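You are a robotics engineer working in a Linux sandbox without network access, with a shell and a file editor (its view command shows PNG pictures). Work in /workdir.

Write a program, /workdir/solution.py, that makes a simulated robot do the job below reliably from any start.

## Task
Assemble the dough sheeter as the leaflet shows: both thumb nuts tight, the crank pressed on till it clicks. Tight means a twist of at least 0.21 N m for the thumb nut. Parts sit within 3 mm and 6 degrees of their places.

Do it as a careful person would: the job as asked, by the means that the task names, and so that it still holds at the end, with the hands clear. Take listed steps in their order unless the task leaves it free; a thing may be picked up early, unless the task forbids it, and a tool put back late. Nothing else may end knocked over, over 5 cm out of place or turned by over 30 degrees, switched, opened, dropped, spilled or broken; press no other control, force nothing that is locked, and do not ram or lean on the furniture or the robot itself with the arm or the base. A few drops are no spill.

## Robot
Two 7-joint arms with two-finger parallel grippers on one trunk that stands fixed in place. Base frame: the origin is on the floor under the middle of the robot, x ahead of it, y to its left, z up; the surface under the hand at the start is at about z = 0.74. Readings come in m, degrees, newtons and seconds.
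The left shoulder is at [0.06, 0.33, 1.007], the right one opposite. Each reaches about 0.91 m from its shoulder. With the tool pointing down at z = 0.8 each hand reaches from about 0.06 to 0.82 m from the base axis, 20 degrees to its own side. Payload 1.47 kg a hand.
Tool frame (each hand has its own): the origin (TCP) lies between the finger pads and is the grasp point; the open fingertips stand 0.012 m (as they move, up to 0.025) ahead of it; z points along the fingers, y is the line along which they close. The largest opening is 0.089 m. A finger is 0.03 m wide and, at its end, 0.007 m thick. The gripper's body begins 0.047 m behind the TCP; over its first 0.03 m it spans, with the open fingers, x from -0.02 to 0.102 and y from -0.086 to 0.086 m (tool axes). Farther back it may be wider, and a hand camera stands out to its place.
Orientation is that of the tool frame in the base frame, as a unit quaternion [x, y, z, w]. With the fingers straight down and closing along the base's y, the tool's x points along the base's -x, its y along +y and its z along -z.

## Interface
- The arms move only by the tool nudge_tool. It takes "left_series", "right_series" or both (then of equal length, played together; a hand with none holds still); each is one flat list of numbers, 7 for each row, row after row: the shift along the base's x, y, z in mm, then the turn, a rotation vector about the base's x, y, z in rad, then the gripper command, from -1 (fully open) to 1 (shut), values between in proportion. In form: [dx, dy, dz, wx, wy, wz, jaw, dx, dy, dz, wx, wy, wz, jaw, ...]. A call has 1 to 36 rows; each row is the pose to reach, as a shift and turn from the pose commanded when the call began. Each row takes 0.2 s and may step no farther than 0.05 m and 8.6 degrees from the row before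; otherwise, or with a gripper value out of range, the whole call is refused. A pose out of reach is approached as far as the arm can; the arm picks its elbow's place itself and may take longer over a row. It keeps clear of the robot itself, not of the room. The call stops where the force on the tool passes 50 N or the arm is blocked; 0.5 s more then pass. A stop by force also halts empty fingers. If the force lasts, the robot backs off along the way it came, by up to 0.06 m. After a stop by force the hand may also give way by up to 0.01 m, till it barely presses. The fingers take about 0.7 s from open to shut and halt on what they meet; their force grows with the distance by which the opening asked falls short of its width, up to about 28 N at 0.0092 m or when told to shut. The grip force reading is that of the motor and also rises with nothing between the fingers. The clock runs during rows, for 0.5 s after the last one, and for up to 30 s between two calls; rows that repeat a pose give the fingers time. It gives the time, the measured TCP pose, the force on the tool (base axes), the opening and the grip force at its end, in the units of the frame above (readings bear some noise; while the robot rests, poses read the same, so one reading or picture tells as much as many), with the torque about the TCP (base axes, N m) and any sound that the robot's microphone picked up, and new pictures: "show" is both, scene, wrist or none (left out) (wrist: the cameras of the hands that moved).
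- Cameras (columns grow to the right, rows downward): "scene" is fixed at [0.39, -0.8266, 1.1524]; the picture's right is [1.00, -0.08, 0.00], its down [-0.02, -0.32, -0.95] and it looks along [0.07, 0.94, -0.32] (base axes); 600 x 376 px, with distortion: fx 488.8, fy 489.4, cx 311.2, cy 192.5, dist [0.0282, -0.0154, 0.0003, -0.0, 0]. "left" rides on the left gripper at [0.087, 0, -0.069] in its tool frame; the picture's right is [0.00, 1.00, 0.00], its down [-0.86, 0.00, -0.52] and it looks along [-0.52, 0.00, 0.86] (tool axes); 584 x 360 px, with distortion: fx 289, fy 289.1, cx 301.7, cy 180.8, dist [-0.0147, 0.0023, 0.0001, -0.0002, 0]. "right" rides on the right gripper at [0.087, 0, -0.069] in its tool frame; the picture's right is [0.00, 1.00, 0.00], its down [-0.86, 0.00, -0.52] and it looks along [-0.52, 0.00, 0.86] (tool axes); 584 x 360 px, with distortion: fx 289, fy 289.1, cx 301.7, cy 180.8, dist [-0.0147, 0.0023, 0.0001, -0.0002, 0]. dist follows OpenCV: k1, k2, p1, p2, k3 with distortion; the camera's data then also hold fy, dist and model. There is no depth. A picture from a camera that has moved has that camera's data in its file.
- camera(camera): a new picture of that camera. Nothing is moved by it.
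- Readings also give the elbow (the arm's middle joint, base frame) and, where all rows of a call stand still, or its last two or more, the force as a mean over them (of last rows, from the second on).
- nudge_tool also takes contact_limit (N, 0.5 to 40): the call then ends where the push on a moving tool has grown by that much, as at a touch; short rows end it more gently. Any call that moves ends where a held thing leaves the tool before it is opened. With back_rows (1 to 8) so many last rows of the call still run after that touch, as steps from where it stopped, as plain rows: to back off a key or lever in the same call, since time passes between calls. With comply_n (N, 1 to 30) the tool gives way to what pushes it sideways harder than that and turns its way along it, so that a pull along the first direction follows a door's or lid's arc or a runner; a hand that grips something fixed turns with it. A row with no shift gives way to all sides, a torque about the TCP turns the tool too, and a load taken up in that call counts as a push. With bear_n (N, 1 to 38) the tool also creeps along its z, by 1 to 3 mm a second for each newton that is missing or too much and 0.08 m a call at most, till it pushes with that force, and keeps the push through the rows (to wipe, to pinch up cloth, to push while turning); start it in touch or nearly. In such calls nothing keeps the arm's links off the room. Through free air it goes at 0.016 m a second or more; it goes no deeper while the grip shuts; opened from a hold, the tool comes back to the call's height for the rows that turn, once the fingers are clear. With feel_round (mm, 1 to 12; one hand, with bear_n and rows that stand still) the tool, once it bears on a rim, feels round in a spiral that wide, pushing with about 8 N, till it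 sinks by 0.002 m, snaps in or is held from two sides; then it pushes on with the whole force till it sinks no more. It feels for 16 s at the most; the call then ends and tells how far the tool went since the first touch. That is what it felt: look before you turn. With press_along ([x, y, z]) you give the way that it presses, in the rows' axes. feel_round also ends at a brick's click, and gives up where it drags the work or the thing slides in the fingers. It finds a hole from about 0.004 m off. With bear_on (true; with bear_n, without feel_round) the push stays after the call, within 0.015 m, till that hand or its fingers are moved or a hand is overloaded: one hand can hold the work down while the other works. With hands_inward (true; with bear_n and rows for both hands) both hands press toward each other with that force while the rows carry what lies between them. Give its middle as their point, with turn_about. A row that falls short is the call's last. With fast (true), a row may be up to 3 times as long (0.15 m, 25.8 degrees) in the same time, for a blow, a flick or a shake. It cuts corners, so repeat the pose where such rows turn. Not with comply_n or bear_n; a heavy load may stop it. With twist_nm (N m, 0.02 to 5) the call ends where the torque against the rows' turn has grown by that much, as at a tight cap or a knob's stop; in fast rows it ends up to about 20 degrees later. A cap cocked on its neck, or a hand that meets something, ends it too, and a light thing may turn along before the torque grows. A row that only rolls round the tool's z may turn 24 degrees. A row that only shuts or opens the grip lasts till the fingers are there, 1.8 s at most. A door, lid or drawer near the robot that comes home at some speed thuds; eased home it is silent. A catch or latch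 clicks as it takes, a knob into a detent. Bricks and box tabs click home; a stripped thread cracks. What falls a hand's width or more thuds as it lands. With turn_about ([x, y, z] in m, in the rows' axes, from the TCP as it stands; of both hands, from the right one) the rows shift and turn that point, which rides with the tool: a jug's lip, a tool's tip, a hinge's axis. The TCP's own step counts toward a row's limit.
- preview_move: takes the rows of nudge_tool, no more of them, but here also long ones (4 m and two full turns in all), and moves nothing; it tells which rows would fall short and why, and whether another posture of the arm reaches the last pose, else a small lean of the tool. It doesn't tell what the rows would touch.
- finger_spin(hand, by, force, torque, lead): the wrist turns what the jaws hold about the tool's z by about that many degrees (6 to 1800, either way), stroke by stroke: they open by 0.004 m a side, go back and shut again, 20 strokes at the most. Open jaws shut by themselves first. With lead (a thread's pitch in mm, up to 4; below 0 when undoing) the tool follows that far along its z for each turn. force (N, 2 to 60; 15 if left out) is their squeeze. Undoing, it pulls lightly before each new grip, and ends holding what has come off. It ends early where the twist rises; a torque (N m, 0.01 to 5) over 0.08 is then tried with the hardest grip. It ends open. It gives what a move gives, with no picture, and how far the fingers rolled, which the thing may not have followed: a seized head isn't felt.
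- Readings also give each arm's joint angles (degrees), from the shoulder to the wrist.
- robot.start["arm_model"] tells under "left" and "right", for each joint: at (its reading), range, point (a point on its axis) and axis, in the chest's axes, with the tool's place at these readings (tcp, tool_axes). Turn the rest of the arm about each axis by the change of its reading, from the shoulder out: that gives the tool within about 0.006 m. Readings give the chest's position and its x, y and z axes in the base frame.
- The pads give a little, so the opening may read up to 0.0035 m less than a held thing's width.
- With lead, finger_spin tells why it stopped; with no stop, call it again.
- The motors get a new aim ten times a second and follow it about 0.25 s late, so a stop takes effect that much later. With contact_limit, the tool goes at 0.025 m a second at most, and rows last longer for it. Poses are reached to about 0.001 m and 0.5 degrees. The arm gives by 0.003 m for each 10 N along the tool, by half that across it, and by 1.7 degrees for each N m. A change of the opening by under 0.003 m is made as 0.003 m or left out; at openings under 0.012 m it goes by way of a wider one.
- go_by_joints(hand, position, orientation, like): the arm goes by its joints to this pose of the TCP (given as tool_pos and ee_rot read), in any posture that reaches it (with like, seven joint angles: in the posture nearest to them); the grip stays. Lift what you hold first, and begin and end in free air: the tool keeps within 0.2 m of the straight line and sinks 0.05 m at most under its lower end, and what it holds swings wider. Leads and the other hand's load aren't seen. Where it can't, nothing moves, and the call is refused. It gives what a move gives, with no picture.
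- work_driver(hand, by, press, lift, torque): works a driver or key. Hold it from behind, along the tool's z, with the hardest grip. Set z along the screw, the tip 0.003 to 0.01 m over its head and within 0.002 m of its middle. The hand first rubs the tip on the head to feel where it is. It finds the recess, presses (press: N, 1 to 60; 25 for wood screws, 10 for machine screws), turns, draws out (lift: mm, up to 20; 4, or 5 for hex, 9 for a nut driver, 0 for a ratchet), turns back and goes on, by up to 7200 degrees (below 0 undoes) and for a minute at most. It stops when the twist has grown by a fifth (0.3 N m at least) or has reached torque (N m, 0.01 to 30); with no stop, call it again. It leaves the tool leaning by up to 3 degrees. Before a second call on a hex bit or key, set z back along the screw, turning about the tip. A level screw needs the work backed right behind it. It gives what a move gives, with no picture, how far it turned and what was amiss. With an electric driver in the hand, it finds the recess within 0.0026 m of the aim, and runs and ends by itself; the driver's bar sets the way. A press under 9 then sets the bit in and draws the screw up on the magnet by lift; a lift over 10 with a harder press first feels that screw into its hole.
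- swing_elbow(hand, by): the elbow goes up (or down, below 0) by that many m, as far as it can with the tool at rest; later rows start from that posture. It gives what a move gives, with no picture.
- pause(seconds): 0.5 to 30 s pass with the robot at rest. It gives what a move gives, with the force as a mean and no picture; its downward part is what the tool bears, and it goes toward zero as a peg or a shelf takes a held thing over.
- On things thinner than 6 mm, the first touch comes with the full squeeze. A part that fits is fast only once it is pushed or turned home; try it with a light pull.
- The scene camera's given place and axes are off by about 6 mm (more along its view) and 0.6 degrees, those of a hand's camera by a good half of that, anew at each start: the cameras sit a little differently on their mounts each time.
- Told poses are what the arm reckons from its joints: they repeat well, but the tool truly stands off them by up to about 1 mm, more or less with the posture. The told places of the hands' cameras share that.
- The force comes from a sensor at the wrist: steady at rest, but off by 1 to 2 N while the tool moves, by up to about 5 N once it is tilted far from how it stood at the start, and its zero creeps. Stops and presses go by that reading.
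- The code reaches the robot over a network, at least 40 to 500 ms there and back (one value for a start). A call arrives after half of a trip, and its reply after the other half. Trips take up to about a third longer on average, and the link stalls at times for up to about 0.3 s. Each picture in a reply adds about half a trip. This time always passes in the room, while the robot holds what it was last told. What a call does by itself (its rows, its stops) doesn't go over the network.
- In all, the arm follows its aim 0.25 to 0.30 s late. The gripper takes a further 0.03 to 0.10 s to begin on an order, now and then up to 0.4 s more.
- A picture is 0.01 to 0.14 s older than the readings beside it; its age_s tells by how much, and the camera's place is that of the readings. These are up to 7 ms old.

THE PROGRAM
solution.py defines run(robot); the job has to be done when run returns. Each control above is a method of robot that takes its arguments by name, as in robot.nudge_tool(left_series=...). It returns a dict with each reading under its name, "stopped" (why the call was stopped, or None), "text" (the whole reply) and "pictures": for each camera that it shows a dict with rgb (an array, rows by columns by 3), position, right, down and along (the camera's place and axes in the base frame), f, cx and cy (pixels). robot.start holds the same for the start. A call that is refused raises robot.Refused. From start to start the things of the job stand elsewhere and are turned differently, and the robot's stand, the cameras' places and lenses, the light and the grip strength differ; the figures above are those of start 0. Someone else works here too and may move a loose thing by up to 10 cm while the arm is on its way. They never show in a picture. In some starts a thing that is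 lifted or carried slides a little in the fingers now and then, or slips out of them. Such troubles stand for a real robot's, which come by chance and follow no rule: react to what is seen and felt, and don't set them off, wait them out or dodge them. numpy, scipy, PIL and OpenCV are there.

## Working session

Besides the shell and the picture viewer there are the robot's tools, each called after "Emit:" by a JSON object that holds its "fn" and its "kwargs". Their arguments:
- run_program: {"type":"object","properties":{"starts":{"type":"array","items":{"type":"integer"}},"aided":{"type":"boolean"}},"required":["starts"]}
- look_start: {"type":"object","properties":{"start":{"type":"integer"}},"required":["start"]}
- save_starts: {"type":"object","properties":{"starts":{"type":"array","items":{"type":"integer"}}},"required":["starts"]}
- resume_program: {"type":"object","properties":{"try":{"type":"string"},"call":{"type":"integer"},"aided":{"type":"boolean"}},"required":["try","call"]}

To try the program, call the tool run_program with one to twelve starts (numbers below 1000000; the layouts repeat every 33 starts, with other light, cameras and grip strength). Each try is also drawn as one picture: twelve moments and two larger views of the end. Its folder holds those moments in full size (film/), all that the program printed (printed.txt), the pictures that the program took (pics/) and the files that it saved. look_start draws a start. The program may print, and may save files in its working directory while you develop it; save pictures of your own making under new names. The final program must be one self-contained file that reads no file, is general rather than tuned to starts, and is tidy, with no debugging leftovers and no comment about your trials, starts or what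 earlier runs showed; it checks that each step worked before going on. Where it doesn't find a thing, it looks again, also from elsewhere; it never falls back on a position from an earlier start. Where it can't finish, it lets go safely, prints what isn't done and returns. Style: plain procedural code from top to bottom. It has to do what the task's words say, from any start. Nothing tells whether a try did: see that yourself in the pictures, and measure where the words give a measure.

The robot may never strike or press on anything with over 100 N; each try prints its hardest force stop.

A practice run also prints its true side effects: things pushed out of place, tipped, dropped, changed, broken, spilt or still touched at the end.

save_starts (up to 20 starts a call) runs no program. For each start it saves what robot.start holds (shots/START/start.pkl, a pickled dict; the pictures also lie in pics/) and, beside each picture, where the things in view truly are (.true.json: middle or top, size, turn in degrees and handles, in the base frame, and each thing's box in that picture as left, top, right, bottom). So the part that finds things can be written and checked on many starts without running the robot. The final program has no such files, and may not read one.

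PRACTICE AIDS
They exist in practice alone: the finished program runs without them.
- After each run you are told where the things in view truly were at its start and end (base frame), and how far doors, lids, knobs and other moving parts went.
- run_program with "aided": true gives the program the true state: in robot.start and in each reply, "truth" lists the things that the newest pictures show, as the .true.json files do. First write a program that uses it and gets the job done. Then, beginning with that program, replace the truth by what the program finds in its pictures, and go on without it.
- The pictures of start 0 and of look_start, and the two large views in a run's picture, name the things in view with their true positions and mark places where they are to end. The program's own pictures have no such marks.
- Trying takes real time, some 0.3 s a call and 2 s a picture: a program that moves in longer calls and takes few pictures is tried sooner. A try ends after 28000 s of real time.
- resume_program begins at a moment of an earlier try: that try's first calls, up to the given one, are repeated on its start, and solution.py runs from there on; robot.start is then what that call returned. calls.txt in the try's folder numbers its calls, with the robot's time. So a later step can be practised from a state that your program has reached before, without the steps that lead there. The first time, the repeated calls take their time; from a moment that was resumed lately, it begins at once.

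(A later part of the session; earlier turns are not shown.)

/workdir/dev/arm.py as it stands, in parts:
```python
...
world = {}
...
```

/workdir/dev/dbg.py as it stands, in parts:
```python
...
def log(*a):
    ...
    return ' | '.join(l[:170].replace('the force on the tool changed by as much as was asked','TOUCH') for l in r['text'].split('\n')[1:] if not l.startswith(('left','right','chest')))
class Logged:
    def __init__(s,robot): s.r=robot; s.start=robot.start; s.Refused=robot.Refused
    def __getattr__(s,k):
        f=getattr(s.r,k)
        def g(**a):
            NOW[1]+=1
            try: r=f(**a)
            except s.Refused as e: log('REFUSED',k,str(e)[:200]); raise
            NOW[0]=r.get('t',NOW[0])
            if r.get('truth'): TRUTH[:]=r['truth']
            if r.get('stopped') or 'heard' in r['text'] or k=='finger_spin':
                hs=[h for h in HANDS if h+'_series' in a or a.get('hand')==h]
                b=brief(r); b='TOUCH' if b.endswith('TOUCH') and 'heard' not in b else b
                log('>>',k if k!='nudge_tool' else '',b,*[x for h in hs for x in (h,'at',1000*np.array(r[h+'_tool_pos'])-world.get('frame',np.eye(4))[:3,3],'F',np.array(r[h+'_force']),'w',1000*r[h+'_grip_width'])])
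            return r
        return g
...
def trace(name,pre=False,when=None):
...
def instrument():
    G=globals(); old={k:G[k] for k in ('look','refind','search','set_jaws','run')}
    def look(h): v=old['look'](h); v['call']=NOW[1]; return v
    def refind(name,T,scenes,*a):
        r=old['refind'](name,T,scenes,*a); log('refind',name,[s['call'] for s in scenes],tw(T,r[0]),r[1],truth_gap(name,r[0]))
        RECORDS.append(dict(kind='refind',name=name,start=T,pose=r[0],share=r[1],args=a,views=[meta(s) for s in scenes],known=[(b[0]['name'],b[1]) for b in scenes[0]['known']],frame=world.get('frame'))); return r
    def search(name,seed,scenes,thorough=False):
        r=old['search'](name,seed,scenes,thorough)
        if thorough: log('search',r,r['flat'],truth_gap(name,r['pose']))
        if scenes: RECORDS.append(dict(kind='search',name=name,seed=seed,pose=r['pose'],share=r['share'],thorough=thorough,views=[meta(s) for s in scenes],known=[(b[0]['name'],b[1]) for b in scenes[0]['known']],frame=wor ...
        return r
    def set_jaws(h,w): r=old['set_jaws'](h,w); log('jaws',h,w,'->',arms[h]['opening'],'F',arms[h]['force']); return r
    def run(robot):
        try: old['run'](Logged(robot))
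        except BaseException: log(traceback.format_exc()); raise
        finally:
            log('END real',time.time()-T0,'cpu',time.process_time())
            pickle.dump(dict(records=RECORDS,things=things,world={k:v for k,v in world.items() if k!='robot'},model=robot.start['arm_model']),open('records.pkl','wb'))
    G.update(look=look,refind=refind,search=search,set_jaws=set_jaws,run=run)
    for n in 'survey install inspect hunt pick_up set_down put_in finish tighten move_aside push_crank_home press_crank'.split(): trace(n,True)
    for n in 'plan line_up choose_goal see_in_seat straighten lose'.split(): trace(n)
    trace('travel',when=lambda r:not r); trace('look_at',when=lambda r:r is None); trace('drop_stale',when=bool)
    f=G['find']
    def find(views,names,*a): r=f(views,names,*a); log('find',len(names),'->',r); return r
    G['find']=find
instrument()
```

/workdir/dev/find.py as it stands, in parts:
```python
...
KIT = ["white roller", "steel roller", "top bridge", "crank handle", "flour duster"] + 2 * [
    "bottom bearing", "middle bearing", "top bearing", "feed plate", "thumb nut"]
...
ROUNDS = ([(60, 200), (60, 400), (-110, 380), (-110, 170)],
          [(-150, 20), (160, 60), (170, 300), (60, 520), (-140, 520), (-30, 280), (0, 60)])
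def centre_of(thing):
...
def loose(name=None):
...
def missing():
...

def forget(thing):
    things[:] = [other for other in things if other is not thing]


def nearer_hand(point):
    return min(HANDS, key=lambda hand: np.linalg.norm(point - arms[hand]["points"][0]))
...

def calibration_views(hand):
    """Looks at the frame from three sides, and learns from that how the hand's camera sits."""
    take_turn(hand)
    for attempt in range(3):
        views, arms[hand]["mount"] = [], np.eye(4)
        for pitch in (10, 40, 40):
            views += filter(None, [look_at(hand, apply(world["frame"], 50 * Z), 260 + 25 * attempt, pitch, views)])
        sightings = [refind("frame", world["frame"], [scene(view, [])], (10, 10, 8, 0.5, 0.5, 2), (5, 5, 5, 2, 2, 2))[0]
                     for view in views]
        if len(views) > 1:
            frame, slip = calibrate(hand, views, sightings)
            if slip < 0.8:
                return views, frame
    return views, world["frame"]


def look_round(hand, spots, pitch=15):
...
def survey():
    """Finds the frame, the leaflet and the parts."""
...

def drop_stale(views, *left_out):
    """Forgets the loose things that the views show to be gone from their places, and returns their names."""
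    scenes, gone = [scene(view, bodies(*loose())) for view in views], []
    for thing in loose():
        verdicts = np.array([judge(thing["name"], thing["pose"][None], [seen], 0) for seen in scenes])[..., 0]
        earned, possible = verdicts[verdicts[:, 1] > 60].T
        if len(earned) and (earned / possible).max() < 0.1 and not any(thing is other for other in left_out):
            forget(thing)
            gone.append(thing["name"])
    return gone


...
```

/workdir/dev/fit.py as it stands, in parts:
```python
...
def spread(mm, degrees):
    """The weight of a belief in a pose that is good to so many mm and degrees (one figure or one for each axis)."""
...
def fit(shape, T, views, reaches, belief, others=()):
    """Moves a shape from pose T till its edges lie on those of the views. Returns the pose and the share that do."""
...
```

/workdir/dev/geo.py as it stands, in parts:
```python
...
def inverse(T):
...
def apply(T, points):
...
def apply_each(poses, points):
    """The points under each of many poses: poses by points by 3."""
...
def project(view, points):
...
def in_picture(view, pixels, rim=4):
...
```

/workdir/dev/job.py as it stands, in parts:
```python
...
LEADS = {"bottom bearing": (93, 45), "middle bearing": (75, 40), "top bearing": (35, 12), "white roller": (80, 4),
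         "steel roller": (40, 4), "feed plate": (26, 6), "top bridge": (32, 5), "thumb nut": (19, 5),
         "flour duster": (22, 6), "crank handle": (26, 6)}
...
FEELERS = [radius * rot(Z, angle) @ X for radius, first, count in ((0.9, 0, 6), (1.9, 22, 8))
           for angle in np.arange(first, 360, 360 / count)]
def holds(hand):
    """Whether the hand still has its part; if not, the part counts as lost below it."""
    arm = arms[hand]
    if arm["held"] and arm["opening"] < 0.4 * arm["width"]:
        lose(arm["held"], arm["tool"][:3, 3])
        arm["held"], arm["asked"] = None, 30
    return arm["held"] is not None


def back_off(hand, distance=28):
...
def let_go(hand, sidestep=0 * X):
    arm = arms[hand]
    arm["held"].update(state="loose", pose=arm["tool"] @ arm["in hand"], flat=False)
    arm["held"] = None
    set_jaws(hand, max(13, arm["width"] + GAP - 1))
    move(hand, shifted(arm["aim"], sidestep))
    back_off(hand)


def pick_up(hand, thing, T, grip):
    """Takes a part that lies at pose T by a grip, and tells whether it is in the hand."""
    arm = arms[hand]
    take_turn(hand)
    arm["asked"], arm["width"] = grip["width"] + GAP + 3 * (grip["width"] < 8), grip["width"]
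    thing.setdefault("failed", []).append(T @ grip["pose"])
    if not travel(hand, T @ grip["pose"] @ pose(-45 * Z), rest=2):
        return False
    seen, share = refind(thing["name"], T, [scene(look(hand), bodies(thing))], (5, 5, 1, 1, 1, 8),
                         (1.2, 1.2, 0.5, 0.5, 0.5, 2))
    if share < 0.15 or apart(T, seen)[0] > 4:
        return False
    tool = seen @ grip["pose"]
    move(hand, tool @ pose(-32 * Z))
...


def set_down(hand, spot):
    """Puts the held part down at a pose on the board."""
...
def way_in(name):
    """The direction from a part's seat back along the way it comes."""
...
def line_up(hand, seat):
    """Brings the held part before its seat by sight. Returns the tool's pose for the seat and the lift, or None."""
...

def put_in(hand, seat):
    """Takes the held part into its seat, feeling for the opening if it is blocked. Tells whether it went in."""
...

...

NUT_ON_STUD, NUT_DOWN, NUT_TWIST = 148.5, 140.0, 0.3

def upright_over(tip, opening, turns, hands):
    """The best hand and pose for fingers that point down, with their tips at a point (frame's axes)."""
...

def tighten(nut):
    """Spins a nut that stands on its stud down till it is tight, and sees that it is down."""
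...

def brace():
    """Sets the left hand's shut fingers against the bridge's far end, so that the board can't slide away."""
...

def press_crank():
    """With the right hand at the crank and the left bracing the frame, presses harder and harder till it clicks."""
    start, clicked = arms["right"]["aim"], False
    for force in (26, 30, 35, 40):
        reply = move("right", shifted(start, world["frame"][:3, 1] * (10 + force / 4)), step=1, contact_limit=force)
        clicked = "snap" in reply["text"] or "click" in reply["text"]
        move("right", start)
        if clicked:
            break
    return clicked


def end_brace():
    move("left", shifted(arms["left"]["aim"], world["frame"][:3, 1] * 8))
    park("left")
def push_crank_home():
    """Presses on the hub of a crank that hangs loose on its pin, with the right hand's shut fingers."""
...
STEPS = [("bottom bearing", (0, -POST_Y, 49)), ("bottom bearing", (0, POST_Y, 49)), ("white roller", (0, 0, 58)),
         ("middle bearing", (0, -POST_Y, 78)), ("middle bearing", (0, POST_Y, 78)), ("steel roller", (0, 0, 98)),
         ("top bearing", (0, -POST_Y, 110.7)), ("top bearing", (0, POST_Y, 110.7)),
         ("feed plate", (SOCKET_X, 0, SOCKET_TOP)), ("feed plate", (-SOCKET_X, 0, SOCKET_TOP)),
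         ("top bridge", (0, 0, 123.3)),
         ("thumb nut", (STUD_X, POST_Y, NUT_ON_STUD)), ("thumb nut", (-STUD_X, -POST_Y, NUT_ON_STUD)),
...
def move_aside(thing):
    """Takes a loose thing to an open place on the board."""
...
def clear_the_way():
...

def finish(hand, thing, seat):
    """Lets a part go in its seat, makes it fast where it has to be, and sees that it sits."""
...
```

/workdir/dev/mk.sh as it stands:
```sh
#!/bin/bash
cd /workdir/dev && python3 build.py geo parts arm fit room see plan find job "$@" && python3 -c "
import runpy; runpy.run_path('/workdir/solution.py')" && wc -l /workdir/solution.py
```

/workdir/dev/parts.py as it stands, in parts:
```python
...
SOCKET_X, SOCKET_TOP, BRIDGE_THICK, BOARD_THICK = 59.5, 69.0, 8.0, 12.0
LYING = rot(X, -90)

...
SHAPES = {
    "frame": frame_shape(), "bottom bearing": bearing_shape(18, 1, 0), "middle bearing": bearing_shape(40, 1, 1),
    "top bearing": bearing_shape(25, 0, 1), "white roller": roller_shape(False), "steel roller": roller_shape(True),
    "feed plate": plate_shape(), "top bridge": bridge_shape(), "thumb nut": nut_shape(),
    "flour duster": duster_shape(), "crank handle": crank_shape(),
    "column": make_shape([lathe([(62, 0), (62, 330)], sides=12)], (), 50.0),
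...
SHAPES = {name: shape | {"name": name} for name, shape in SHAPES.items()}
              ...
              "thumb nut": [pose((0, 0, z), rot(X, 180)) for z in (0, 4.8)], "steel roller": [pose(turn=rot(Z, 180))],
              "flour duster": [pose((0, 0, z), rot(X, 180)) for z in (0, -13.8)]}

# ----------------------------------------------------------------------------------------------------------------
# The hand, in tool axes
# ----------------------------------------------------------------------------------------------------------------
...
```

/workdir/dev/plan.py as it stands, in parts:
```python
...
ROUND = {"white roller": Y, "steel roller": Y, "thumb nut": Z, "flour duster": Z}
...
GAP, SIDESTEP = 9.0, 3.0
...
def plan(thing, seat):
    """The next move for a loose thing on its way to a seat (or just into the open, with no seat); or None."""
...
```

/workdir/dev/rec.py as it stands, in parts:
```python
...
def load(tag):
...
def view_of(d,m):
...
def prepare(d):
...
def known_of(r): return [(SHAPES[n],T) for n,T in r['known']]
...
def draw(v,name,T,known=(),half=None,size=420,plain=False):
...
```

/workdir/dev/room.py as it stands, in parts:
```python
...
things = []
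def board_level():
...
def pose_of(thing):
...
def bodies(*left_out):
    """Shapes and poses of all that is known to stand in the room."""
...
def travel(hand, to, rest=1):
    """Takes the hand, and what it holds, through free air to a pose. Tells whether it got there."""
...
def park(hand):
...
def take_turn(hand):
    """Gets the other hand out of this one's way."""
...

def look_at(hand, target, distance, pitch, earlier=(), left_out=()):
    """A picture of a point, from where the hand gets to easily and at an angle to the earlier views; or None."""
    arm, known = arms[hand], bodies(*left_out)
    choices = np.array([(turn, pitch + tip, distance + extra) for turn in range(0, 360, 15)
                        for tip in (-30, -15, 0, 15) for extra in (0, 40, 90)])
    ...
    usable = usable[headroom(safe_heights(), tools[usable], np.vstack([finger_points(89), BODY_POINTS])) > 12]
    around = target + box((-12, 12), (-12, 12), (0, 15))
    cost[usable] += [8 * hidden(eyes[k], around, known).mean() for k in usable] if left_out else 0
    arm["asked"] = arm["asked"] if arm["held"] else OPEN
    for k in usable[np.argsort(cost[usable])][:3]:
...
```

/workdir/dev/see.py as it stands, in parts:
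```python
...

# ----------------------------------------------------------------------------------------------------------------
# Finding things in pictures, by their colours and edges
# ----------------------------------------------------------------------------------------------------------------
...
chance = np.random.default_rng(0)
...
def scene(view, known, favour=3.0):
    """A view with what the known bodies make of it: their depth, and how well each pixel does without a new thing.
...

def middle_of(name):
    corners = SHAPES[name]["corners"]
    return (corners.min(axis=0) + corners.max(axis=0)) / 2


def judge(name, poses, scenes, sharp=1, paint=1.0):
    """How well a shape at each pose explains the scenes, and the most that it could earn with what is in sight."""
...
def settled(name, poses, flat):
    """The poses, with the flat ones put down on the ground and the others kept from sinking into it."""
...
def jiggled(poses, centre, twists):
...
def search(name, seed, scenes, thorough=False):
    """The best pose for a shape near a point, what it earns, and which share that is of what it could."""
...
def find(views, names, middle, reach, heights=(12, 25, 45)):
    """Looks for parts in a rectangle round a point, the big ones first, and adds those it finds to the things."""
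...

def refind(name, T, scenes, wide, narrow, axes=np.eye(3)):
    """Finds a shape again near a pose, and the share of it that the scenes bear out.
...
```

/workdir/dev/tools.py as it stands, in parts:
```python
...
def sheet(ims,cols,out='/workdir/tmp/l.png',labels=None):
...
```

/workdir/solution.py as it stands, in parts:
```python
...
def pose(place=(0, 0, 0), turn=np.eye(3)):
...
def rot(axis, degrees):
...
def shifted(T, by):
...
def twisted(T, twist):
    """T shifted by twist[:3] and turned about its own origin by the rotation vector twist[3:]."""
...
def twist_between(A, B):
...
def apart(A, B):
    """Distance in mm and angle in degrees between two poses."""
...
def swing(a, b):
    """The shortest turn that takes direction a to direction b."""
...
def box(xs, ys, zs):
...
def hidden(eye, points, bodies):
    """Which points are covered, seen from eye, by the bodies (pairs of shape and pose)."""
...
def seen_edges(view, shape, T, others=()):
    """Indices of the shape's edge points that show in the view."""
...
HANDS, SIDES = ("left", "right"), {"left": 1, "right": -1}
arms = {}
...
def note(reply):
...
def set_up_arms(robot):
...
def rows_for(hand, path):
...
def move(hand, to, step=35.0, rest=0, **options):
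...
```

View /workdir/tmp/l.png

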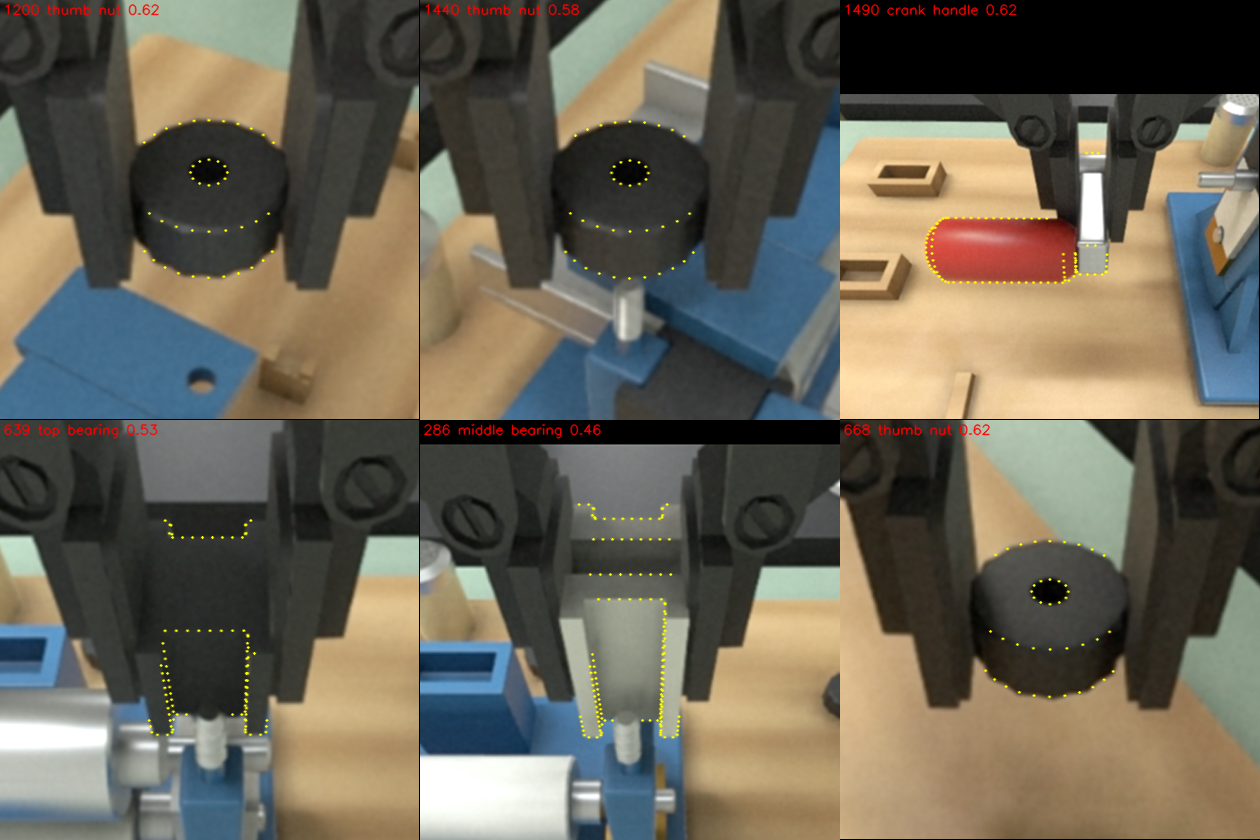

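```bash
cd /workdir/dev; export OMP_NUM_THREADS=1 OPENBLAS_NUM_THREADS=1; python3 - <<'E'
s=open('see.py').read()
old=s[s.index("def refind("):]
new='''def doubt(name, T, poses):
    """What poses lose in share for being far from T; things sink more readily than they move sideways."""
    shift = apply_each(poses, middle_of(name)[None])[:, 0] - apply(T, middle_of(name))
    turn = np.linalg.norm(poses[:, :3, :3] - T[:3, :3], axis=(1, 2))
    return 0.09 * np.tanh(np.linalg.norm(shift * (0.22, 0.22, 0.06), axis=1) + 2 * turn)


def refind(name, T, scenes, wide, narrow, axes=np.eye(3)):
    """Finds a shape again near a pose, and the share of it that the scenes bear out.

    wide and narrow tell how far off it may be and how far it likely is, in mm along the axes and degrees round them.
    """
    turn, shape, known = np.kron(np.eye(2), axes), SHAPES[name], scenes[0]["known"]
    scale, belief = np.r_[wide[:3], np.radians(wide[3:])], turn @ spread(narrow[:3], narrow[3:]) @ turn.T
    starts = [T, fit(shape, T, scenes, (12, 10, 8, 6), belief / 4, known)[0]]
    for paint in (1.0, 0.25, 0.05):
        poses, most = T[None], judge(name, T[None], scenes, 0, paint)[1] + 30
        for count, shrink, sharp in ((1200, 1, 0), (500, 0.3, 0), (300, 0.12, 1), (200, 0.05, 1)):
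            twists = chance.normal(size=(count, 6)) * (chance.random((count, 6)) < 0.55) * scale * shrink @ turn.T
            parents = poses[chance.integers(len(poses), size=count)]
            poses = np.concatenate([poses, jiggled(parents, middle_of(name), twists)])
            poses = poses[np.argsort(doubt(name, T, poses) - judge(name, poses, scenes, sharp, paint)[0] / most)[:10]]
        starts.append(poses[0])
    fits = [fit(shape, start, scenes, (4, 3, 3, 2, 2, 1.5, 1.5), belief, known) for start in starts]
    poses, on_edges = (np.array(column) for column in zip(*fits))
    earned, possible = judge(name, poses, scenes, 1, 0.5)
    shares = (earned / (possible.max() + 30) + on_edges) / 2
    k = (shares - doubt(name, T, poses)).argmax()
    return poses[k], shares[k]
'''
s=s.replace(old,new)
open('see.py','w').write(s)
s=open('r4.py').read()
s=s.replace("        S=tool@","        if k<3: tw=np.r_[0,0,-rng.uniform(2,10),0,0,0]\n        S=tool@")
open('r4.py','w').write(s)
E
python3 r4.py 17_67 85 125 159 192 286 316 345 511 547 576 639 668 693 722 734 772 783 891 1200 1440 1490 1540
```

```text
85 bottom be 0.60 | ok 0.2/0 0.61 | ok 0.2/0 0.61 | ok 0.2/0 0.61 | ok 0.0/0 0.60 | ok 0.1/0 0.61 | ok 0.1/0 0.60
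125 bottom be 0.60 | ok 0.1/0 0.60 | ok 0.1/0 0.60 | ok 0.1/0 0.60 | ok 0.4/0 0.56 | ok 0.3/0 0.61 | ok 0.3/0 0.61
159 white rol 0.47 | ok 0.0/0 0.47 | ok 0.0/0 0.47 | ok 0.0/0 0.47 | ok 0.0/0 0.47 | ok 0.0/0 0.44 | ok 0.0/0 0.47
192 middle be 0.53 | ok 0.0/0 0.53 | ok 0.0/0 0.53 | ok 0.0/0 0.53 | BAD 6.1/20 0.39 | ok 0.0/0 0.51 | ok 0.1/0 0.53
286 middle be 0.55 | ok 0.0/0 0.52 | ok 0.0/0 0.52 | ok 0.0/0 0.55 | ok 0.0/0 0.50 | ok 0.0/0 0.49 | BAD 2.2/36 0.36
316 steel rol 0.36 | ok 0.0/0 0.36 | ok 0.1/0 0.35 | ok 0.0/0 0.36 | ok 0.0/0 0.35 | ok 0.1/0 0.35 | ok 0.0/0 0.36
345 steel rol 0.36 | ok 0.0/0 0.36 | ok 0.1/0 0.34 | ok 0.1/0 0.36 | ok 0.1/0 0.35 | ok 0.1/0 0.35 | ok 0.0/0 0.34
511 steel rol 0.38 | ok 0.1/0 0.38 | ok 0.0/0 0.38 | ok 0.0/0 0.36 | ok 0.1/0 0.36 | ok 0.1/0 0.37 | ok 0.0/0 0.36
547 steel rol 0.43 | ok 0.0/0 0.44 | ok 0.0/0 0.46 | ok 0.0/0 0.46 | ok 1.1/0 0.42 | ok 0.0/0 0.43 | ok 0.0/0 0.43
576 top beari 0.54 | ok 0.0/0 0.54 | ok 0.1/0 0.54 | ok 0.0/0 0.54 | ok 0.1/0 0.53 | ok 0.1/0 0.51 | ok 0.0/0 0.54
639 top beari 0.47 | ok 0.1/0 0.47 | ok 0.1/0 0.46 | ok 0.1/0 0.47 | BAD 0.5/4 0.45 | ok 0.4/0 0.46 | ok 0.1/0 0.47
668 thumb nut 0.57 | ok 0.6/0 0.58 | ok 0.4/0 0.57 | ok 0.8/0 0.57 | ok 1.1/0 0.58 | ok 1.1/0 0.53 | ok 0.6/0 0.53
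693 feed plat 0.57 | ok 0.3/0 0.58 | ok 0.3/0 0.58 | BAD 1.6/1 0.60 | ok 0.3/0 0.58 | ok 0.2/0 0.56 | ok 0.1/0 0.57
722 feed plat 0.55 | ok 0.1/0 0.56 | ok 0.1/0 0.55 | ok 0.1/0 0.55 | ok 0.1/0 0.54 | ok 0.1/0 0.54 | ok 0.1/0 0.55
734 feed plat 0.57 | ok 0.0/0 0.57 | ok 0.1/0 0.57 | ok 0.2/0 0.57 | ok 0.0/0 0.56 | ok 0.1/0 0.55 | ok 0.3/0 0.57
772 top bridg 0.46 | ok 0.0/0 0.46 | ok 0.0/0 0.46 | ok 0.0/0 0.47 | BAD 1.7/0 0.39 | ok 0.6/0 0.43 | ok 0.0/0 0.44
783 top bridg 0.44 | ok 0.0/0 0.45 | ok 0.0/0 0.44 | ok 0.0/0 0.44 | BAD 3.8/2 0.30 | ok 0.0/0 0.44 | ok 0.0/0 0.41
891 top bridg 0.44 | ok 0.0/0 0.45 | ok 0.0/0 0.44 | ok 0.0/0 0.45 | ok 0.7/0 0.45 | ok 0.0/0 0.44 | ok 0.0/0 0.45
1200 thumb nut 0.53 | ok 0.9/1 0.53 | ok 0.3/1 0.53 | ok 0.2/1 0.53 | ok 1.5/1 0.52 | ok 0.5/1 0.53 | ok 1.0/1 0.53
1440 thumb nut 0.46 | ok 0.0/0 0.46 | BAD 1.9/2 0.49 | ok 1.1/1 0.47 | ok 0.4/1 0.43 | BAD 4.0/4 0.39 | ok 0.2/0 0.43
1490 crank han 0.56 | ok 0.2/0 0.57 | ok 0.2/0 0.57 | ok 0.2/0 0.57 | BAD 3.6/7 0.56 | ok 0.8/1 0.55 | ok 0.8/1 0.56
1540 flour dus 0.50 | ok 0.1/0 0.50 | ok 0.1/0 0.50 | ok 0.0/0 0.50 | ok 0.1/0 0.50 | ok 0.0/0 0.49 | ok 0.2/0 0.49
9 132 0.19780637098081183
```

```bash
cd /workdir/dev; export OMP_NUM_THREADS=1 OPENBLAS_NUM_THREADS=1; cat > r5.py <<'E'
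from rec import *
np.set_printoptions(precision=1,suppress=True,linewidth=200)
ims=[];labels=[]
for tag,hi in (('17_67',760),('17_66',180)):
  d=load(tag); prepare(d)
  for r in d['records']:
    c=r['views'][-1]['call']
    if r['kind']!='search' or not r['thorough'] or c>hi: continue
    world['frame']=F=r['frame']
    kn=known_of(r); loose_=[(s,T) for s,T in kn if s['name'] in KIT and not (abs(apply(inverse(F),T[:3,3])[:2])<(70,100)).all()]
    fixed=[b for b in kn if not any(b is l or b[1] is l[1] for l in loose_)]
    for m in r['views']:
        v=view_of(d,m); sc=scene(v,fixed)
        for s,T in loose_:
            e,p=judge(s['name'],T[None],[sc],0); n=s['name']
            px,dep=project(v,apply(T,s['corners']))
            if p[0]>40 and e[0]/p[0]<0.15:
                print(tag,m['call'],n,f"{e[0]/p[0]:.2f} p{p[0]:.0f} depth{dep.mean():.0f} in{in_picture(v,px).mean():.2f}")
                if len(ims)<12: ims.append(draw(v,n,T,fixed,size=300)); labels.append(f"{m['call']} {n}")
sheet(ims,4,labels=labels)
E
python3 r5.py
```

```text
17_67 71 crank handle 0.07 p202 depth290 in0.39
17_67 108 middle bearing 0.05 p100 depth258 in1.00
17_66 69 steel roller -0.04 p74 depth175 in0.12
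17_66 105 feed plate -0.05 p339 depth214 in0.17
17_66 109 feed plate 0.00 p392 depth212 in0.25
17_66 105 feed plate -0.05 p339 depth214 in0.17
17_66 109 feed plate 0.00 p392 depth212 in0.25
```

View /workdir/tmp/l.png

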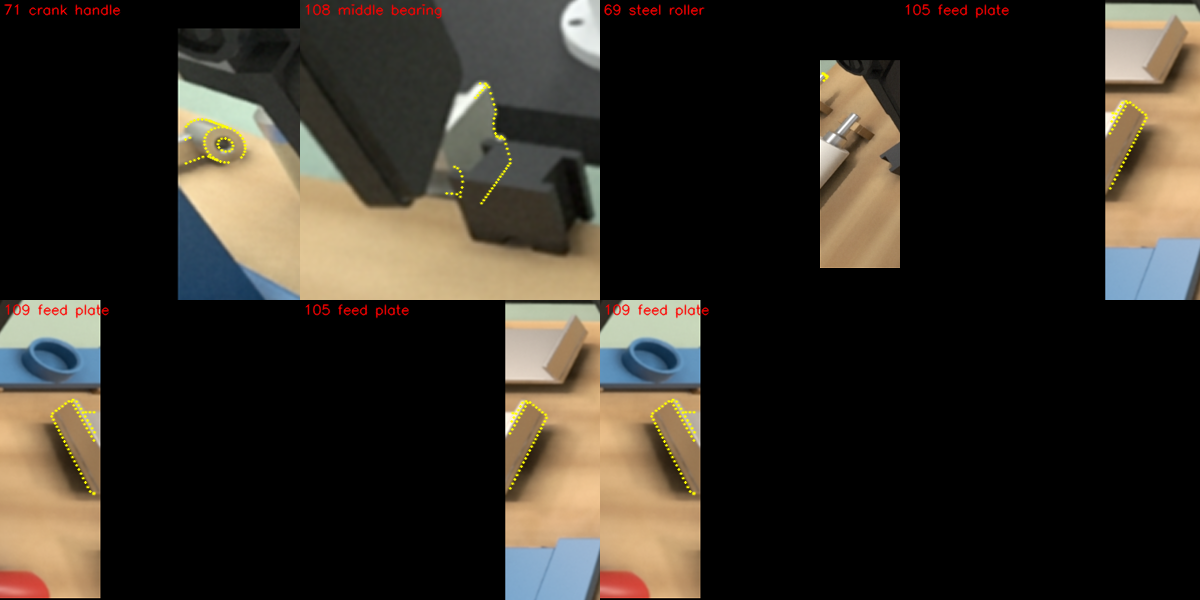

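```bash
cd /workdir/dev; export OMP_NUM_THREADS=1 OPENBLAS_NUM_THREADS=1; python3 - <<'E'
s=open('room.py').read()
s=s.replace('''def look_at(hand, target, distance, pitch, earlier=(), left_out=()):
    """A picture of a point, from where the hand gets to easily and at an angle to the earlier views; or None."""
    arm, known = arms[hand], bodies(*left_out)
''','''def core_of(thing):
    """Some points inside a thing, by which to tell whether it is in sight."""
    corners = SHAPES[thing["name"]]["corners"]
    return apply(pose_of(thing), 0.6 * corners[::1 + len(corners) // 24] + 0.4 * middle_of(thing["name"]))


def look_at(hand, target, distance, pitch, earlier=(), thing=None):
    """A picture of a point, from where the hand gets to easily and at an angle to the earlier views; or None."""
    arm = arms[hand]
''')
s=s.replace('''    around = target + box((-12, 12), (-12, 12), (0, 15))
    cost[usable] += [8 * hidden(eyes[k], around, known).mean() for k in usable] if left_out else 0
''','''    if thing:
        core, known = core_of(thing), bodies(thing)
        cost[usable] += [8 * hidden(eyes[k], core, known).mean() for k in usable]
''')
open('room.py','w').write(s)

s=open('see.py').read()
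m='''def middle_of(name):
    corners = SHAPES[name]["corners"]
    return (corners.min(axis=0) + corners.max(axis=0)) / 2


'''
s=s.replace(m,'')
open('see.py','w').write(s)
s=open('parts.py').read()
s=s.replace('''              "flour duster": [pose((0, 0, z), rot(X, 180)) for z in (0, -13.8)]}
''','''              "flour duster": [pose((0, 0, z), rot(X, 180)) for z in (0, -13.8)]}


'''+m.rstrip()+'\n\n')
open('parts.py','w').write(s)

s=open('find.py').read()
s=s[:s.index('def drop_stale(')]+'''def in_full_sight(view, thing):
    pixels = project(view, apply(thing["pose"], SHAPES[thing["name"]]["corners"]))[0]
    return (in_picture(view, pixels).all() and not view["covered"][tuple(pixels.astype(int).T[::-1])].any()
            and hidden(view["eye"][:3, 3], core_of(thing), bodies(thing)).mean() < 0.2)


def drop_stale(views, *left_out):
    """Forgets the loose things that the views show to be gone from their places."""
    scenes = [scene(view, bodies(*loose())) for view in views]
    for thing in loose():
        verdicts = [judge(thing["name"], thing["pose"][None], [seen], 0) for seen in scenes if in_full_sight(seen, thing)]
        shares = [earned[0] / possible[0] for earned, possible in verdicts if possible[0] > 60]
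        if shares and max(shares) < 0.03 and not any(thing is other for other in left_out):
            lose(thing)


def lose(thing):
    things[:] = [other for other in things if other is not thing]
    world["last seen", thing["name"]] = centre_of(thing)


def hunt(name):
    """Looks for a part that isn't where it was last known to be: near there first, then all over the table."""
    last = world.pop(("last seen", name), None)
    if last is not None:
        hand, views = nearer_hand(last), []
        take_turn(hand)
        for _ in range(2):
            views += filter(None, [look_at(hand, np.r_[last[:2], board_level()], 330, 25, views)])
        drop_stale(views)
        find(views, missing(), last, (240, 240))
    for spots, pitch in ((ROUNDS[0], 15), (None, 45), (ROUNDS[1], 15), (ROUNDS[0] + ROUNDS[1], 40)):
        for hand in sorted(HANDS, key=lambda hand: hand != world["turn"]):
            if name in missing() and spots:
                views = look_round(hand, spots, pitch)
                drop_stale(views)
                find(views, missing(), apply(world["frame"], (20, 290 * SIDES[hand], 0)), (260, 370))
            elif name in missing():
                views = circle_frame(hand, 280, (15, pitch, pitch))
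                find(views, missing(), world["frame"][:3, 3], (130, 150), (12, 35, 60, 85, 110, 135))
    return name not in missing()


def inspect(thing):
    """Takes a close look at a loose thing, and tells whether it was there."""
    name, centre, views = thing["name"], centre_of(thing), []
    hand, distance = nearer_hand(centre), 190 if SHAPES[name]["radius"] < 50 else 250
    seed = apply(thing["pose"], SHAPES[name]["pieces"][-1].mean(axis=0)) if name == "crank handle" else centre
    take_turn(hand)
    for count in (2, 1):
        for _ in range(count):
            views += filter(None, [look_at(hand, centre, distance, 30, views, thing)])
        if not views:
            return True
        scenes = [scene(view, bodies(thing)) for view in views]
        found = search(name, seed, scenes, True)
        T, share = refind(name, thing["pose"], scenes, (3, 3, 3, 5, 5, 5), (2, 2, 2, 4, 4, 4))
        if judge(name, T[None], scenes)[0][0] > 1.1 * found["merit"]:
            found.update(pose=T, share=share)
        if found["share"] > 0.38:
            break
    there = found["share"] > 0.3
    if there:
        thing.update(found)
    else:
        lose(thing)
    drop_stale(views, thing)
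    find(views, missing(), centre, (160, 160))
    return there


def frame_in(view):
    """The frame's pose as a view shows it. Where the board has slid, that is taken note of."""
    known, arm = [body for body in bodies() if body[0]["name"] != "frame"], arms[view["hand"]]
    if arm["held"]:
        known.append((SHAPES[arm["held"]["name"]], view["tool"] @ arm["in hand"]))
    narrow = (1.2, 1.2, 1, 0.15, 0.15, 0.3)
    if len(seen_edges(view, SHAPES["frame"], world["frame"], known)) < 250:
        return fit(SHAPES["frame"], world["frame"], [view], (3, 2, 1.5, 1.5), spread(narrow[:3], narrow[3:]), known)[0]
    T, share = refind("frame", world["frame"], [scene(view, known)], (6, 10, 0, 0, 0, 1.2), narrow)
    if share < 0.33:
        return world["frame"]
    slide = twist_between(world["frame"], T) * (1, 1, 0, 0, 0, 1)
    world["frame"] = twisted(world["frame"], slide * (0.15 if np.linalg.norm(slide[:2]) < 2 else 1))
    return T


def see_in_hand(view):
    """Corrects where the held part sits between the fingers; tells whether it showed."""
    arm = arms[view["hand"]]
    T, share = refind(arm["held"]["name"], view["tool"] @ arm["in hand"], [scene(view, bodies(), 0.7)],
                      (6, 0, 8, 0, 13, 0), (1.2, 0.5, 1.5, 0.7, 3, 0.7), view["tool"][:3, :3])
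    if share > 0.24:
        arm["in hand"] = inverse(view["tool"]) @ T
    return share > 0.24


def see_in_seat(hand, thing, seat):
    """Where a part that was let go at a seat now is, in the frame's axes; None if it doesn't show there."""
    name, views, seen, before = thing["name"], [], None, thing["pose"]
    wide = {"crank handle": (2, 6, 2, 2, 40, 2)}.get(name, (3, 3, 14, 6, 6, 5))
    narrow = {"crank handle": (0.7, 2, 0.7, 1, 10, 1)}.get(name, (1, 1, 2, 1.5, 1.5, 1.5))
    take_turn(hand)
    for _ in range(3):
        thing["pose"] = world["frame"] @ seat
        view = look_at(hand, centre_of(thing), 180 if SHAPES[name]["radius"] < 50 else 240, 45, views, thing)
        if view:
            shown = frame_in(view)
            view["eye"] = world["frame"] @ inverse(shown) @ view["eye"]
            views.append(view)
            scenes = [scene(view, bodies(thing), 0.7) for view in views]
            T, share = refind(name, world["frame"] @ seat, scenes, wide, narrow)
            seen = inverse(world["frame"]) @ T if share > 0.26 else None
            if share > 0.36 and sits(name, seen, seat):
                break
    thing["pose"] = before if seen is None else world["frame"] @ seen
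    return seen


def sits(name, T, seat):
    """Whether a part at pose T (frame's axes) is in a seat; a nut may be anywhere on its stud's thread."""
    if T is None:
        return False
    off = T[:3, 3] - seat[:3, 3]
    if name == "thumb nut":
        off[2] = T[2, 3] - np.clip(T[2, 3], NUT_DOWN, NUT_ON_STUD + 1)
    axes = [Y] if name == "crank handle" else [ROUND[name]] if name in ROUND else [X, Z]
    return np.linalg.norm(off) < 2.6 and all((T[:3, :3] @ axis) @ axis > np.cos(np.radians(5)) for axis in axes)
'''
s=s.replace('''def forget(thing):
    things[:] = [other for other in things if other is not thing]


''','')
s=s.replace('''def calibration_views(hand):
    """Looks at the frame from three sides, and learns from that how the hand's camera sits."""
    take_turn(hand)
    for attempt in range(3):
        views, arms[hand]["mount"] = [], np.eye(4)
        for pitch in (10, 40, 40):
            views += filter(None, [look_at(hand, apply(world["frame"], 50 * Z), 260 + 25 * attempt, pitch, views)])
''','''def circle_frame(hand, distance, pitches):
    take_turn(hand)
    views = []
    for pitch in pitches:
        views += filter(None, [look_at(hand, apply(world["frame"], 50 * Z), distance, pitch, views)])
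    return views


def calibration_views(hand):
    """Looks at the frame from three sides, and learns from that how the hand's camera sits."""
    for attempt in range(3):
        arms[hand]["mount"] = np.eye(4)
        views = circle_frame(hand, 260 + 25 * attempt, (10, 40, 40))
''')
open('find.py','w').write(s)
s=open('parts.py').read()
s=s.replace("LYING = rot(X, -90)","NUT_ON_STUD, NUT_DOWN = 146.2, 140.0\nLYING = rot(X, -90)")
open('parts.py','w').write(s)

s=open('job.py').read()
s=s.replace('''    """Whether the hand still has its part; if not, the part counts as lost below it."""
    arm = arms[hand]
    if arm["held"] and arm["opening"] < 0.4 * arm["width"]:
        lose(arm["held"], arm["tool"][:3, 3])
        arm["held"], arm["asked"] = None, 30
''','''    """Whether the hand still has its part; if not, the part is taken to lie below it till it has been seen."""
    arm = arms[hand]
    if arm["held"] and arm["opening"] < 0.4 * arm["width"]:
        T = arm["tool"] @ arm["in hand"]
        arm["held"].update(state="loose", pose=settled(arm["held"]["name"], T[None], np.array([True]))[0], share=0)
        arm["held"], arm["asked"] = None, 30
''')
s=s.replace('''pose=arm["tool"] @ arm["in hand"], flat=False)''','''pose=arm["tool"] @ arm["in hand"], share=0)''')
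s=s.replace('''[scene(look(hand), bodies(thing))], (5, 5, 1, 1, 1, 8)''','''[scene(look(hand), bodies(thing), 0.7)], (5, 5, 1, 1, 1, 8)''')
s=s.replace("if share < 0.15 or apart(T, seen)[0] > 4:","if share < 0.22 or apart(T, seen)[0] > 4:")
s=s.replace('"thumb nut": (19, 5),','"thumb nut": (20, 4.5),')
s=s.replace('NUT_ON_STUD, NUT_DOWN, NUT_TWIST = 148.5, 140.0, 0.3','NUT_TWIST = 0.3')
old=s[s.index('def put_in('):s.index('# ----------------------------------------------------------------------------------------------------------------\n# The nuts')]
new='''def feel_round(hand, way):
    """Bears lightly on the rim that blocks the held part, and feels round for the opening."""
    arm = arms[hand]
    note(world["robot"].nudge_tool(**{hand + "_series": rows_for(hand, [arm["aim"]] * 2)}, bear_n=6, feel_round=4,
                                   press_along=[float(value) for value in -way]))
    arm["aim"] = arm["tool"]


def put_in(hand, seat):
    """Takes the held part into its seat, feeling for the opening if it is blocked. Tells whether it went in."""
    arm, name = arms[hand], arms[hand]["held"]["name"]
    way, (lead, guided) = way_in(name), LEADS[name]
    for feelers in ([], FEELERS[:6], FEELERS):
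        lined_up = line_up(hand, seat)
        if not lined_up:
            return False
        tool, lift = lined_up
        start = lead - 2
        for step in [0 * X] + feelers:
            aside = shifted(tool, swing(Z, way) @ step)
            move(hand, shifted(aside, way * start), rest=1)
            move(hand, shifted(aside, way * (lift if lift > 3 else -2)), step=3, contact_limit=4)
            left = way @ (arm["tool"][:3, 3] - tool[:3, 3])
            if holds(hand) and left > max(guided, lift + 3) and lift <= 3 and not step.any():
                feel_round(hand, way)
                left = way @ (arm["tool"][:3, 3] - tool[:3, 3])
            if not holds(hand):
                return False
            if left < max(guided, lift + 3):
                return True
            start = left + 3
            move(hand, shifted(arm["aim"], way * 3))
        move(hand, shifted(arm["aim"], way * (lead - start)), step=10)
    return False


'''
s=s.replace(old,new)
old=s[s.index('def tighten('):s.index('def brace(')]
new='''def tighten(nut, seat):
    """Spins a nut that stands on its stud down till it is tight, and sees that it is down."""
    seen, home = inverse(world["frame"]) @ nut["pose"], pose((*seat[:2, 3], NUT_DOWN))
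    for _ in range(4):
        height, tight = np.clip(seen[2, 3], NUT_DOWN, NUT_ON_STUD), False
        hand, tool = upright_over(np.r_[home[:2, 3], height - 4], 27, range(0, 360, 15), HANDS)
        arm, in_frame = arms[hand], inverse(world["frame"]) @ tool
        take_turn(hand)
        arm["asked"] = 38
        if not travel(hand, shifted(tool, 35 * Z), rest=2):
            continue
        tool = frame_in(look(hand)) @ in_frame
        move(hand, shifted(tool, 25 * Z))
        move(hand, tool, step=5, rest=1, contact_limit=5)
        lowest = tool[2, 3] - (height - NUT_DOWN) - 2
        for _ in range(6 if apart(tool, arm["tool"])[0] < 3 else 0):
            reply = note(world["robot"].finger_spin(hand=hand, by=1800, force=15, torque=NUT_TWIST, lead=1.0))
            arm["aim"], tight = arm["tool"], "rose to the torque" in reply["text"]
            if reply["stopped"] or tight or arm["tool"][2, 3] < lowest:
                break
        set_jaws(hand, 40)
        back_off(hand)
        seen = see_in_seat(hand, nut, home)
        if not sits("thumb nut", seen, home):
            return False
        if tight and seen[2, 3] < NUT_DOWN + 2.2:
            return True
    return False


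'''
s=s.replace(old,new)
old=s[s.index('def press_crank('):s.index('def end_brace(')]
new='''def press_crank():
    """With the right hand at the crank and the left bracing the frame, presses harder and harder till it clicks."""
    start, clicked = arms["right"]["aim"], False
    for force in (26, 30, 35, 40):
        reply = move("right", shifted(start, world["frame"][:3, 1] * (10 + force / 4)), step=1, contact_limit=force)
        clicked = "snap" in reply["text"] or "click" in reply["text"]
        arms["right"]["aim"] = arms["right"]["aim"]
        move("right", shifted(arms["right"]["tool"], world["frame"][:3, 1] * arms["right"]["force"] @ world["frame"][:3, 1] / 4))
        if clicked:
            break
    return clicked


'''
old=s[s.index('def finish('):]
new='''def release(hand):
    """Lets the held part go in its seat; the crank is pressed home first."""
    thing = arms[hand]["held"]
    if thing["name"] != "crank handle":
        let_go(hand)
        return
    brace()
    thing["clicked"] = press_crank()
    if holds(hand):
        let_go(hand, way_in(thing["name"]) * SIDESTEP)
    end_brace()


def make_fast(thing, seat):
    """Sees that a part sits in its seat, and makes it fast there if it has to be."""
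    name, hand = thing["name"], world["turn"]
    seen = see_in_seat(hand, thing, seat)
    if name == "crank handle" and not thing.get("clicked"):
        if seen is None or np.hypot(*(seen - seat)[[0, 2], 3]) > 4 or not push_crank_home():
            return False
        thing["clicked"], seen = True, see_in_seat(hand, thing, seat)
    if not sits(name, seen, seat) or (name == "thumb nut" and not tighten(thing, seat)):
        return False
    thing.update(state="mounted", seat=pose((*seat[:2, 3], NUT_DOWN)) if name == "thumb nut" else seat)
    return True


def install(name, seat):
    """Gets one part of a kind into a seat, by as many moves as that takes."""
    for _ in range(14):
        if name in missing() and not hunt(name):
            return False
        place = apply(world["frame"] @ seat, middle_of(name))
        thing = min(loose(name), key=lambda thing: (thing["share"] > 0, len(thing.get("failed", ())) // 2,
                                                    np.linalg.norm(centre_of(thing) - place)))
        at_seat = np.linalg.norm((centre_of(thing) - place)[:2]) < (60 if name == "crank handle" else 25)
        if at_seat and (thing["share"] == 0 or centre_of(thing)[2] > place[2] - 8) and make_fast(thing, seat):
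            return True
        if not inspect(thing):
            continue
        chosen = plan(thing, seat)
        if not chosen:
            thing.setdefault("failed", []).extend([thing["pose"]] * 2)
            others = [other for other in loose() if np.linalg.norm(centre_of(other) - centre_of(thing)) < 160
                      and other is not thing]
            if others:
                move_aside(min(others, key=lambda other: np.linalg.norm(centre_of(other) - centre_of(thing))))
        elif pick_up(hand := chosen["hand"], thing, chosen["pose"], chosen["grip"]):
            if chosen["spot"] is not None:
                set_down(hand, chosen["spot"])
            elif put_in(hand, seat):
                release(hand)
            elif holds(hand):
                set_down(hand, thing["pose"])
    return False


def run(robot):
    set_up_arms(robot)
    done = 0
    try:
        if survey():
            for name, place in STEPS:
                if name in ("feed plate", "crank handle"):
                    clear_the_way()
                if not install(name, pose(place)):
                    break
                done += 1
    except robot.Refused as refusal:
        print("A move was refused:", refusal)
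    if done < len(STEPS):
        print("Not done:", ", ".join(name for name, _ in STEPS[done:]))
    for hand in HANDS:
        if holds(hand):
            set_down(hand, arms[hand]["held"]["pose"])
        park(hand)
'''
s=s.replace(old,new)
open('job.py','w').write(s)

s=open('dbg.py').read()
s=s.replace("set_down put_in finish tighten","set_down put_in release make_fast feel_round tighten")
s=s.replace("; trace('drop_stale',when=bool)","")
s=s.replace("if r.get('stopped') or 'heard' in r['text'] or k=='finger_spin':","if r.get('stopped') or 'heard' in r['text'] or k=='finger_spin' or 'feel_round' in a:")
s=s.replace("            NOW[1]+=1\n","            NOW[1]+=1\n            if NOW[0]>LIMIT[0] or NOW[0]>LIMIT[1]: raise Abort()\n")
s=s.replace("class Logged:","LIMIT=[2600,1e9]\nclass Abort(Exception): pass\nclass Logged:")
s=s.replace("        except BaseException:","        except Abort: log('ABORT'); print('aborted')\n        except BaseException:")
s=s.replace("    f=G['find']\n","    fi=G['install']\n    def install(n,s): LIMIT[1]=NOW[0]+(650 if n=='thumb nut' else 420); r=fi(n,s); LIMIT[1]=1e9; return r\n    G['install']=install\n    f=G['find']\n")
s=s.replace("def find(views,names,*a): r=f(views,names,*a); log('find',len(names),'->',r); return r","def find(views,names,*a):\n        r=f(views,names,*a)\n        if names: log('find',names if len(names)<5 else len(names),'->',r if len(r)<5 else len(r))\n        return r")
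s=s.replace("RECORDS.append(dict(kind='refind',","RECORDS.append(dict(kind='refind',truth=list(TRUTH),")
s=s.replace("RECORDS.append(dict(kind='search',","RECORDS.append(dict(kind='search',truth=list(TRUTH),")
open('dbg.py','w').write(s)
E
grep -n "look_at(" *.py | grep -v "^old" | cut -c1-160; grep -n "forget\|\"flat\"" find.py job.py plan.py; ./mk.sh dbg; python3 -m pyflakes ../solution.py 2>/dev/null | head
```

```text
c1.py:26:                vs.append(look_at(h,F[:3,3]+(0,0,50),260,p,vs)); log(h,arms[h]['joints'],vs[-1]['eye'][:3,3]-F[:3,3])
c1.py:30:                v=look_at(h,apply(F,(x,y*s,0)),330,p); keep(v,'survey'); log(h,arms[h]['joints'],v['eye'][:3,3]-F[:3,3])
c1.py:37:                    v=look_at(h,c,190 if max(t['size'])<.1 else 250,30,vs)
c2.py:24:            vs.append(look_at(h,F[:3,3]+(0,0,50),260,p,vs)); log(h,arms[h]['joints'],tw(arms[h]['aim'],arms[h]['tool']))
find.py:65:        views += filter(None, [look_at(hand, apply(world["frame"], 50 * Z), distance, pitch, views)])
find.py:85:    return list(filter(None, (look_at(hand, apply(world["frame"], (x, y * SIDES[hand], 0)), 330, pitch)
find.py:131:            views += filter(None, [look_at(hand, np.r_[last[:2], board_level()], 330, 25, views)])
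find.py:154:            views += filter(None, [look_at(hand, centre, distance, 30, views, thing)])
find.py:208:        view = look_at(hand, centre_of(thing), 180 if SHAPES[name]["radius"] < 50 else 240, 45, views, thing)
room.py:208:def look_at(hand, target, distance, pitch, earlier=(), thing=None):
2086 /workdir/solution.py
```

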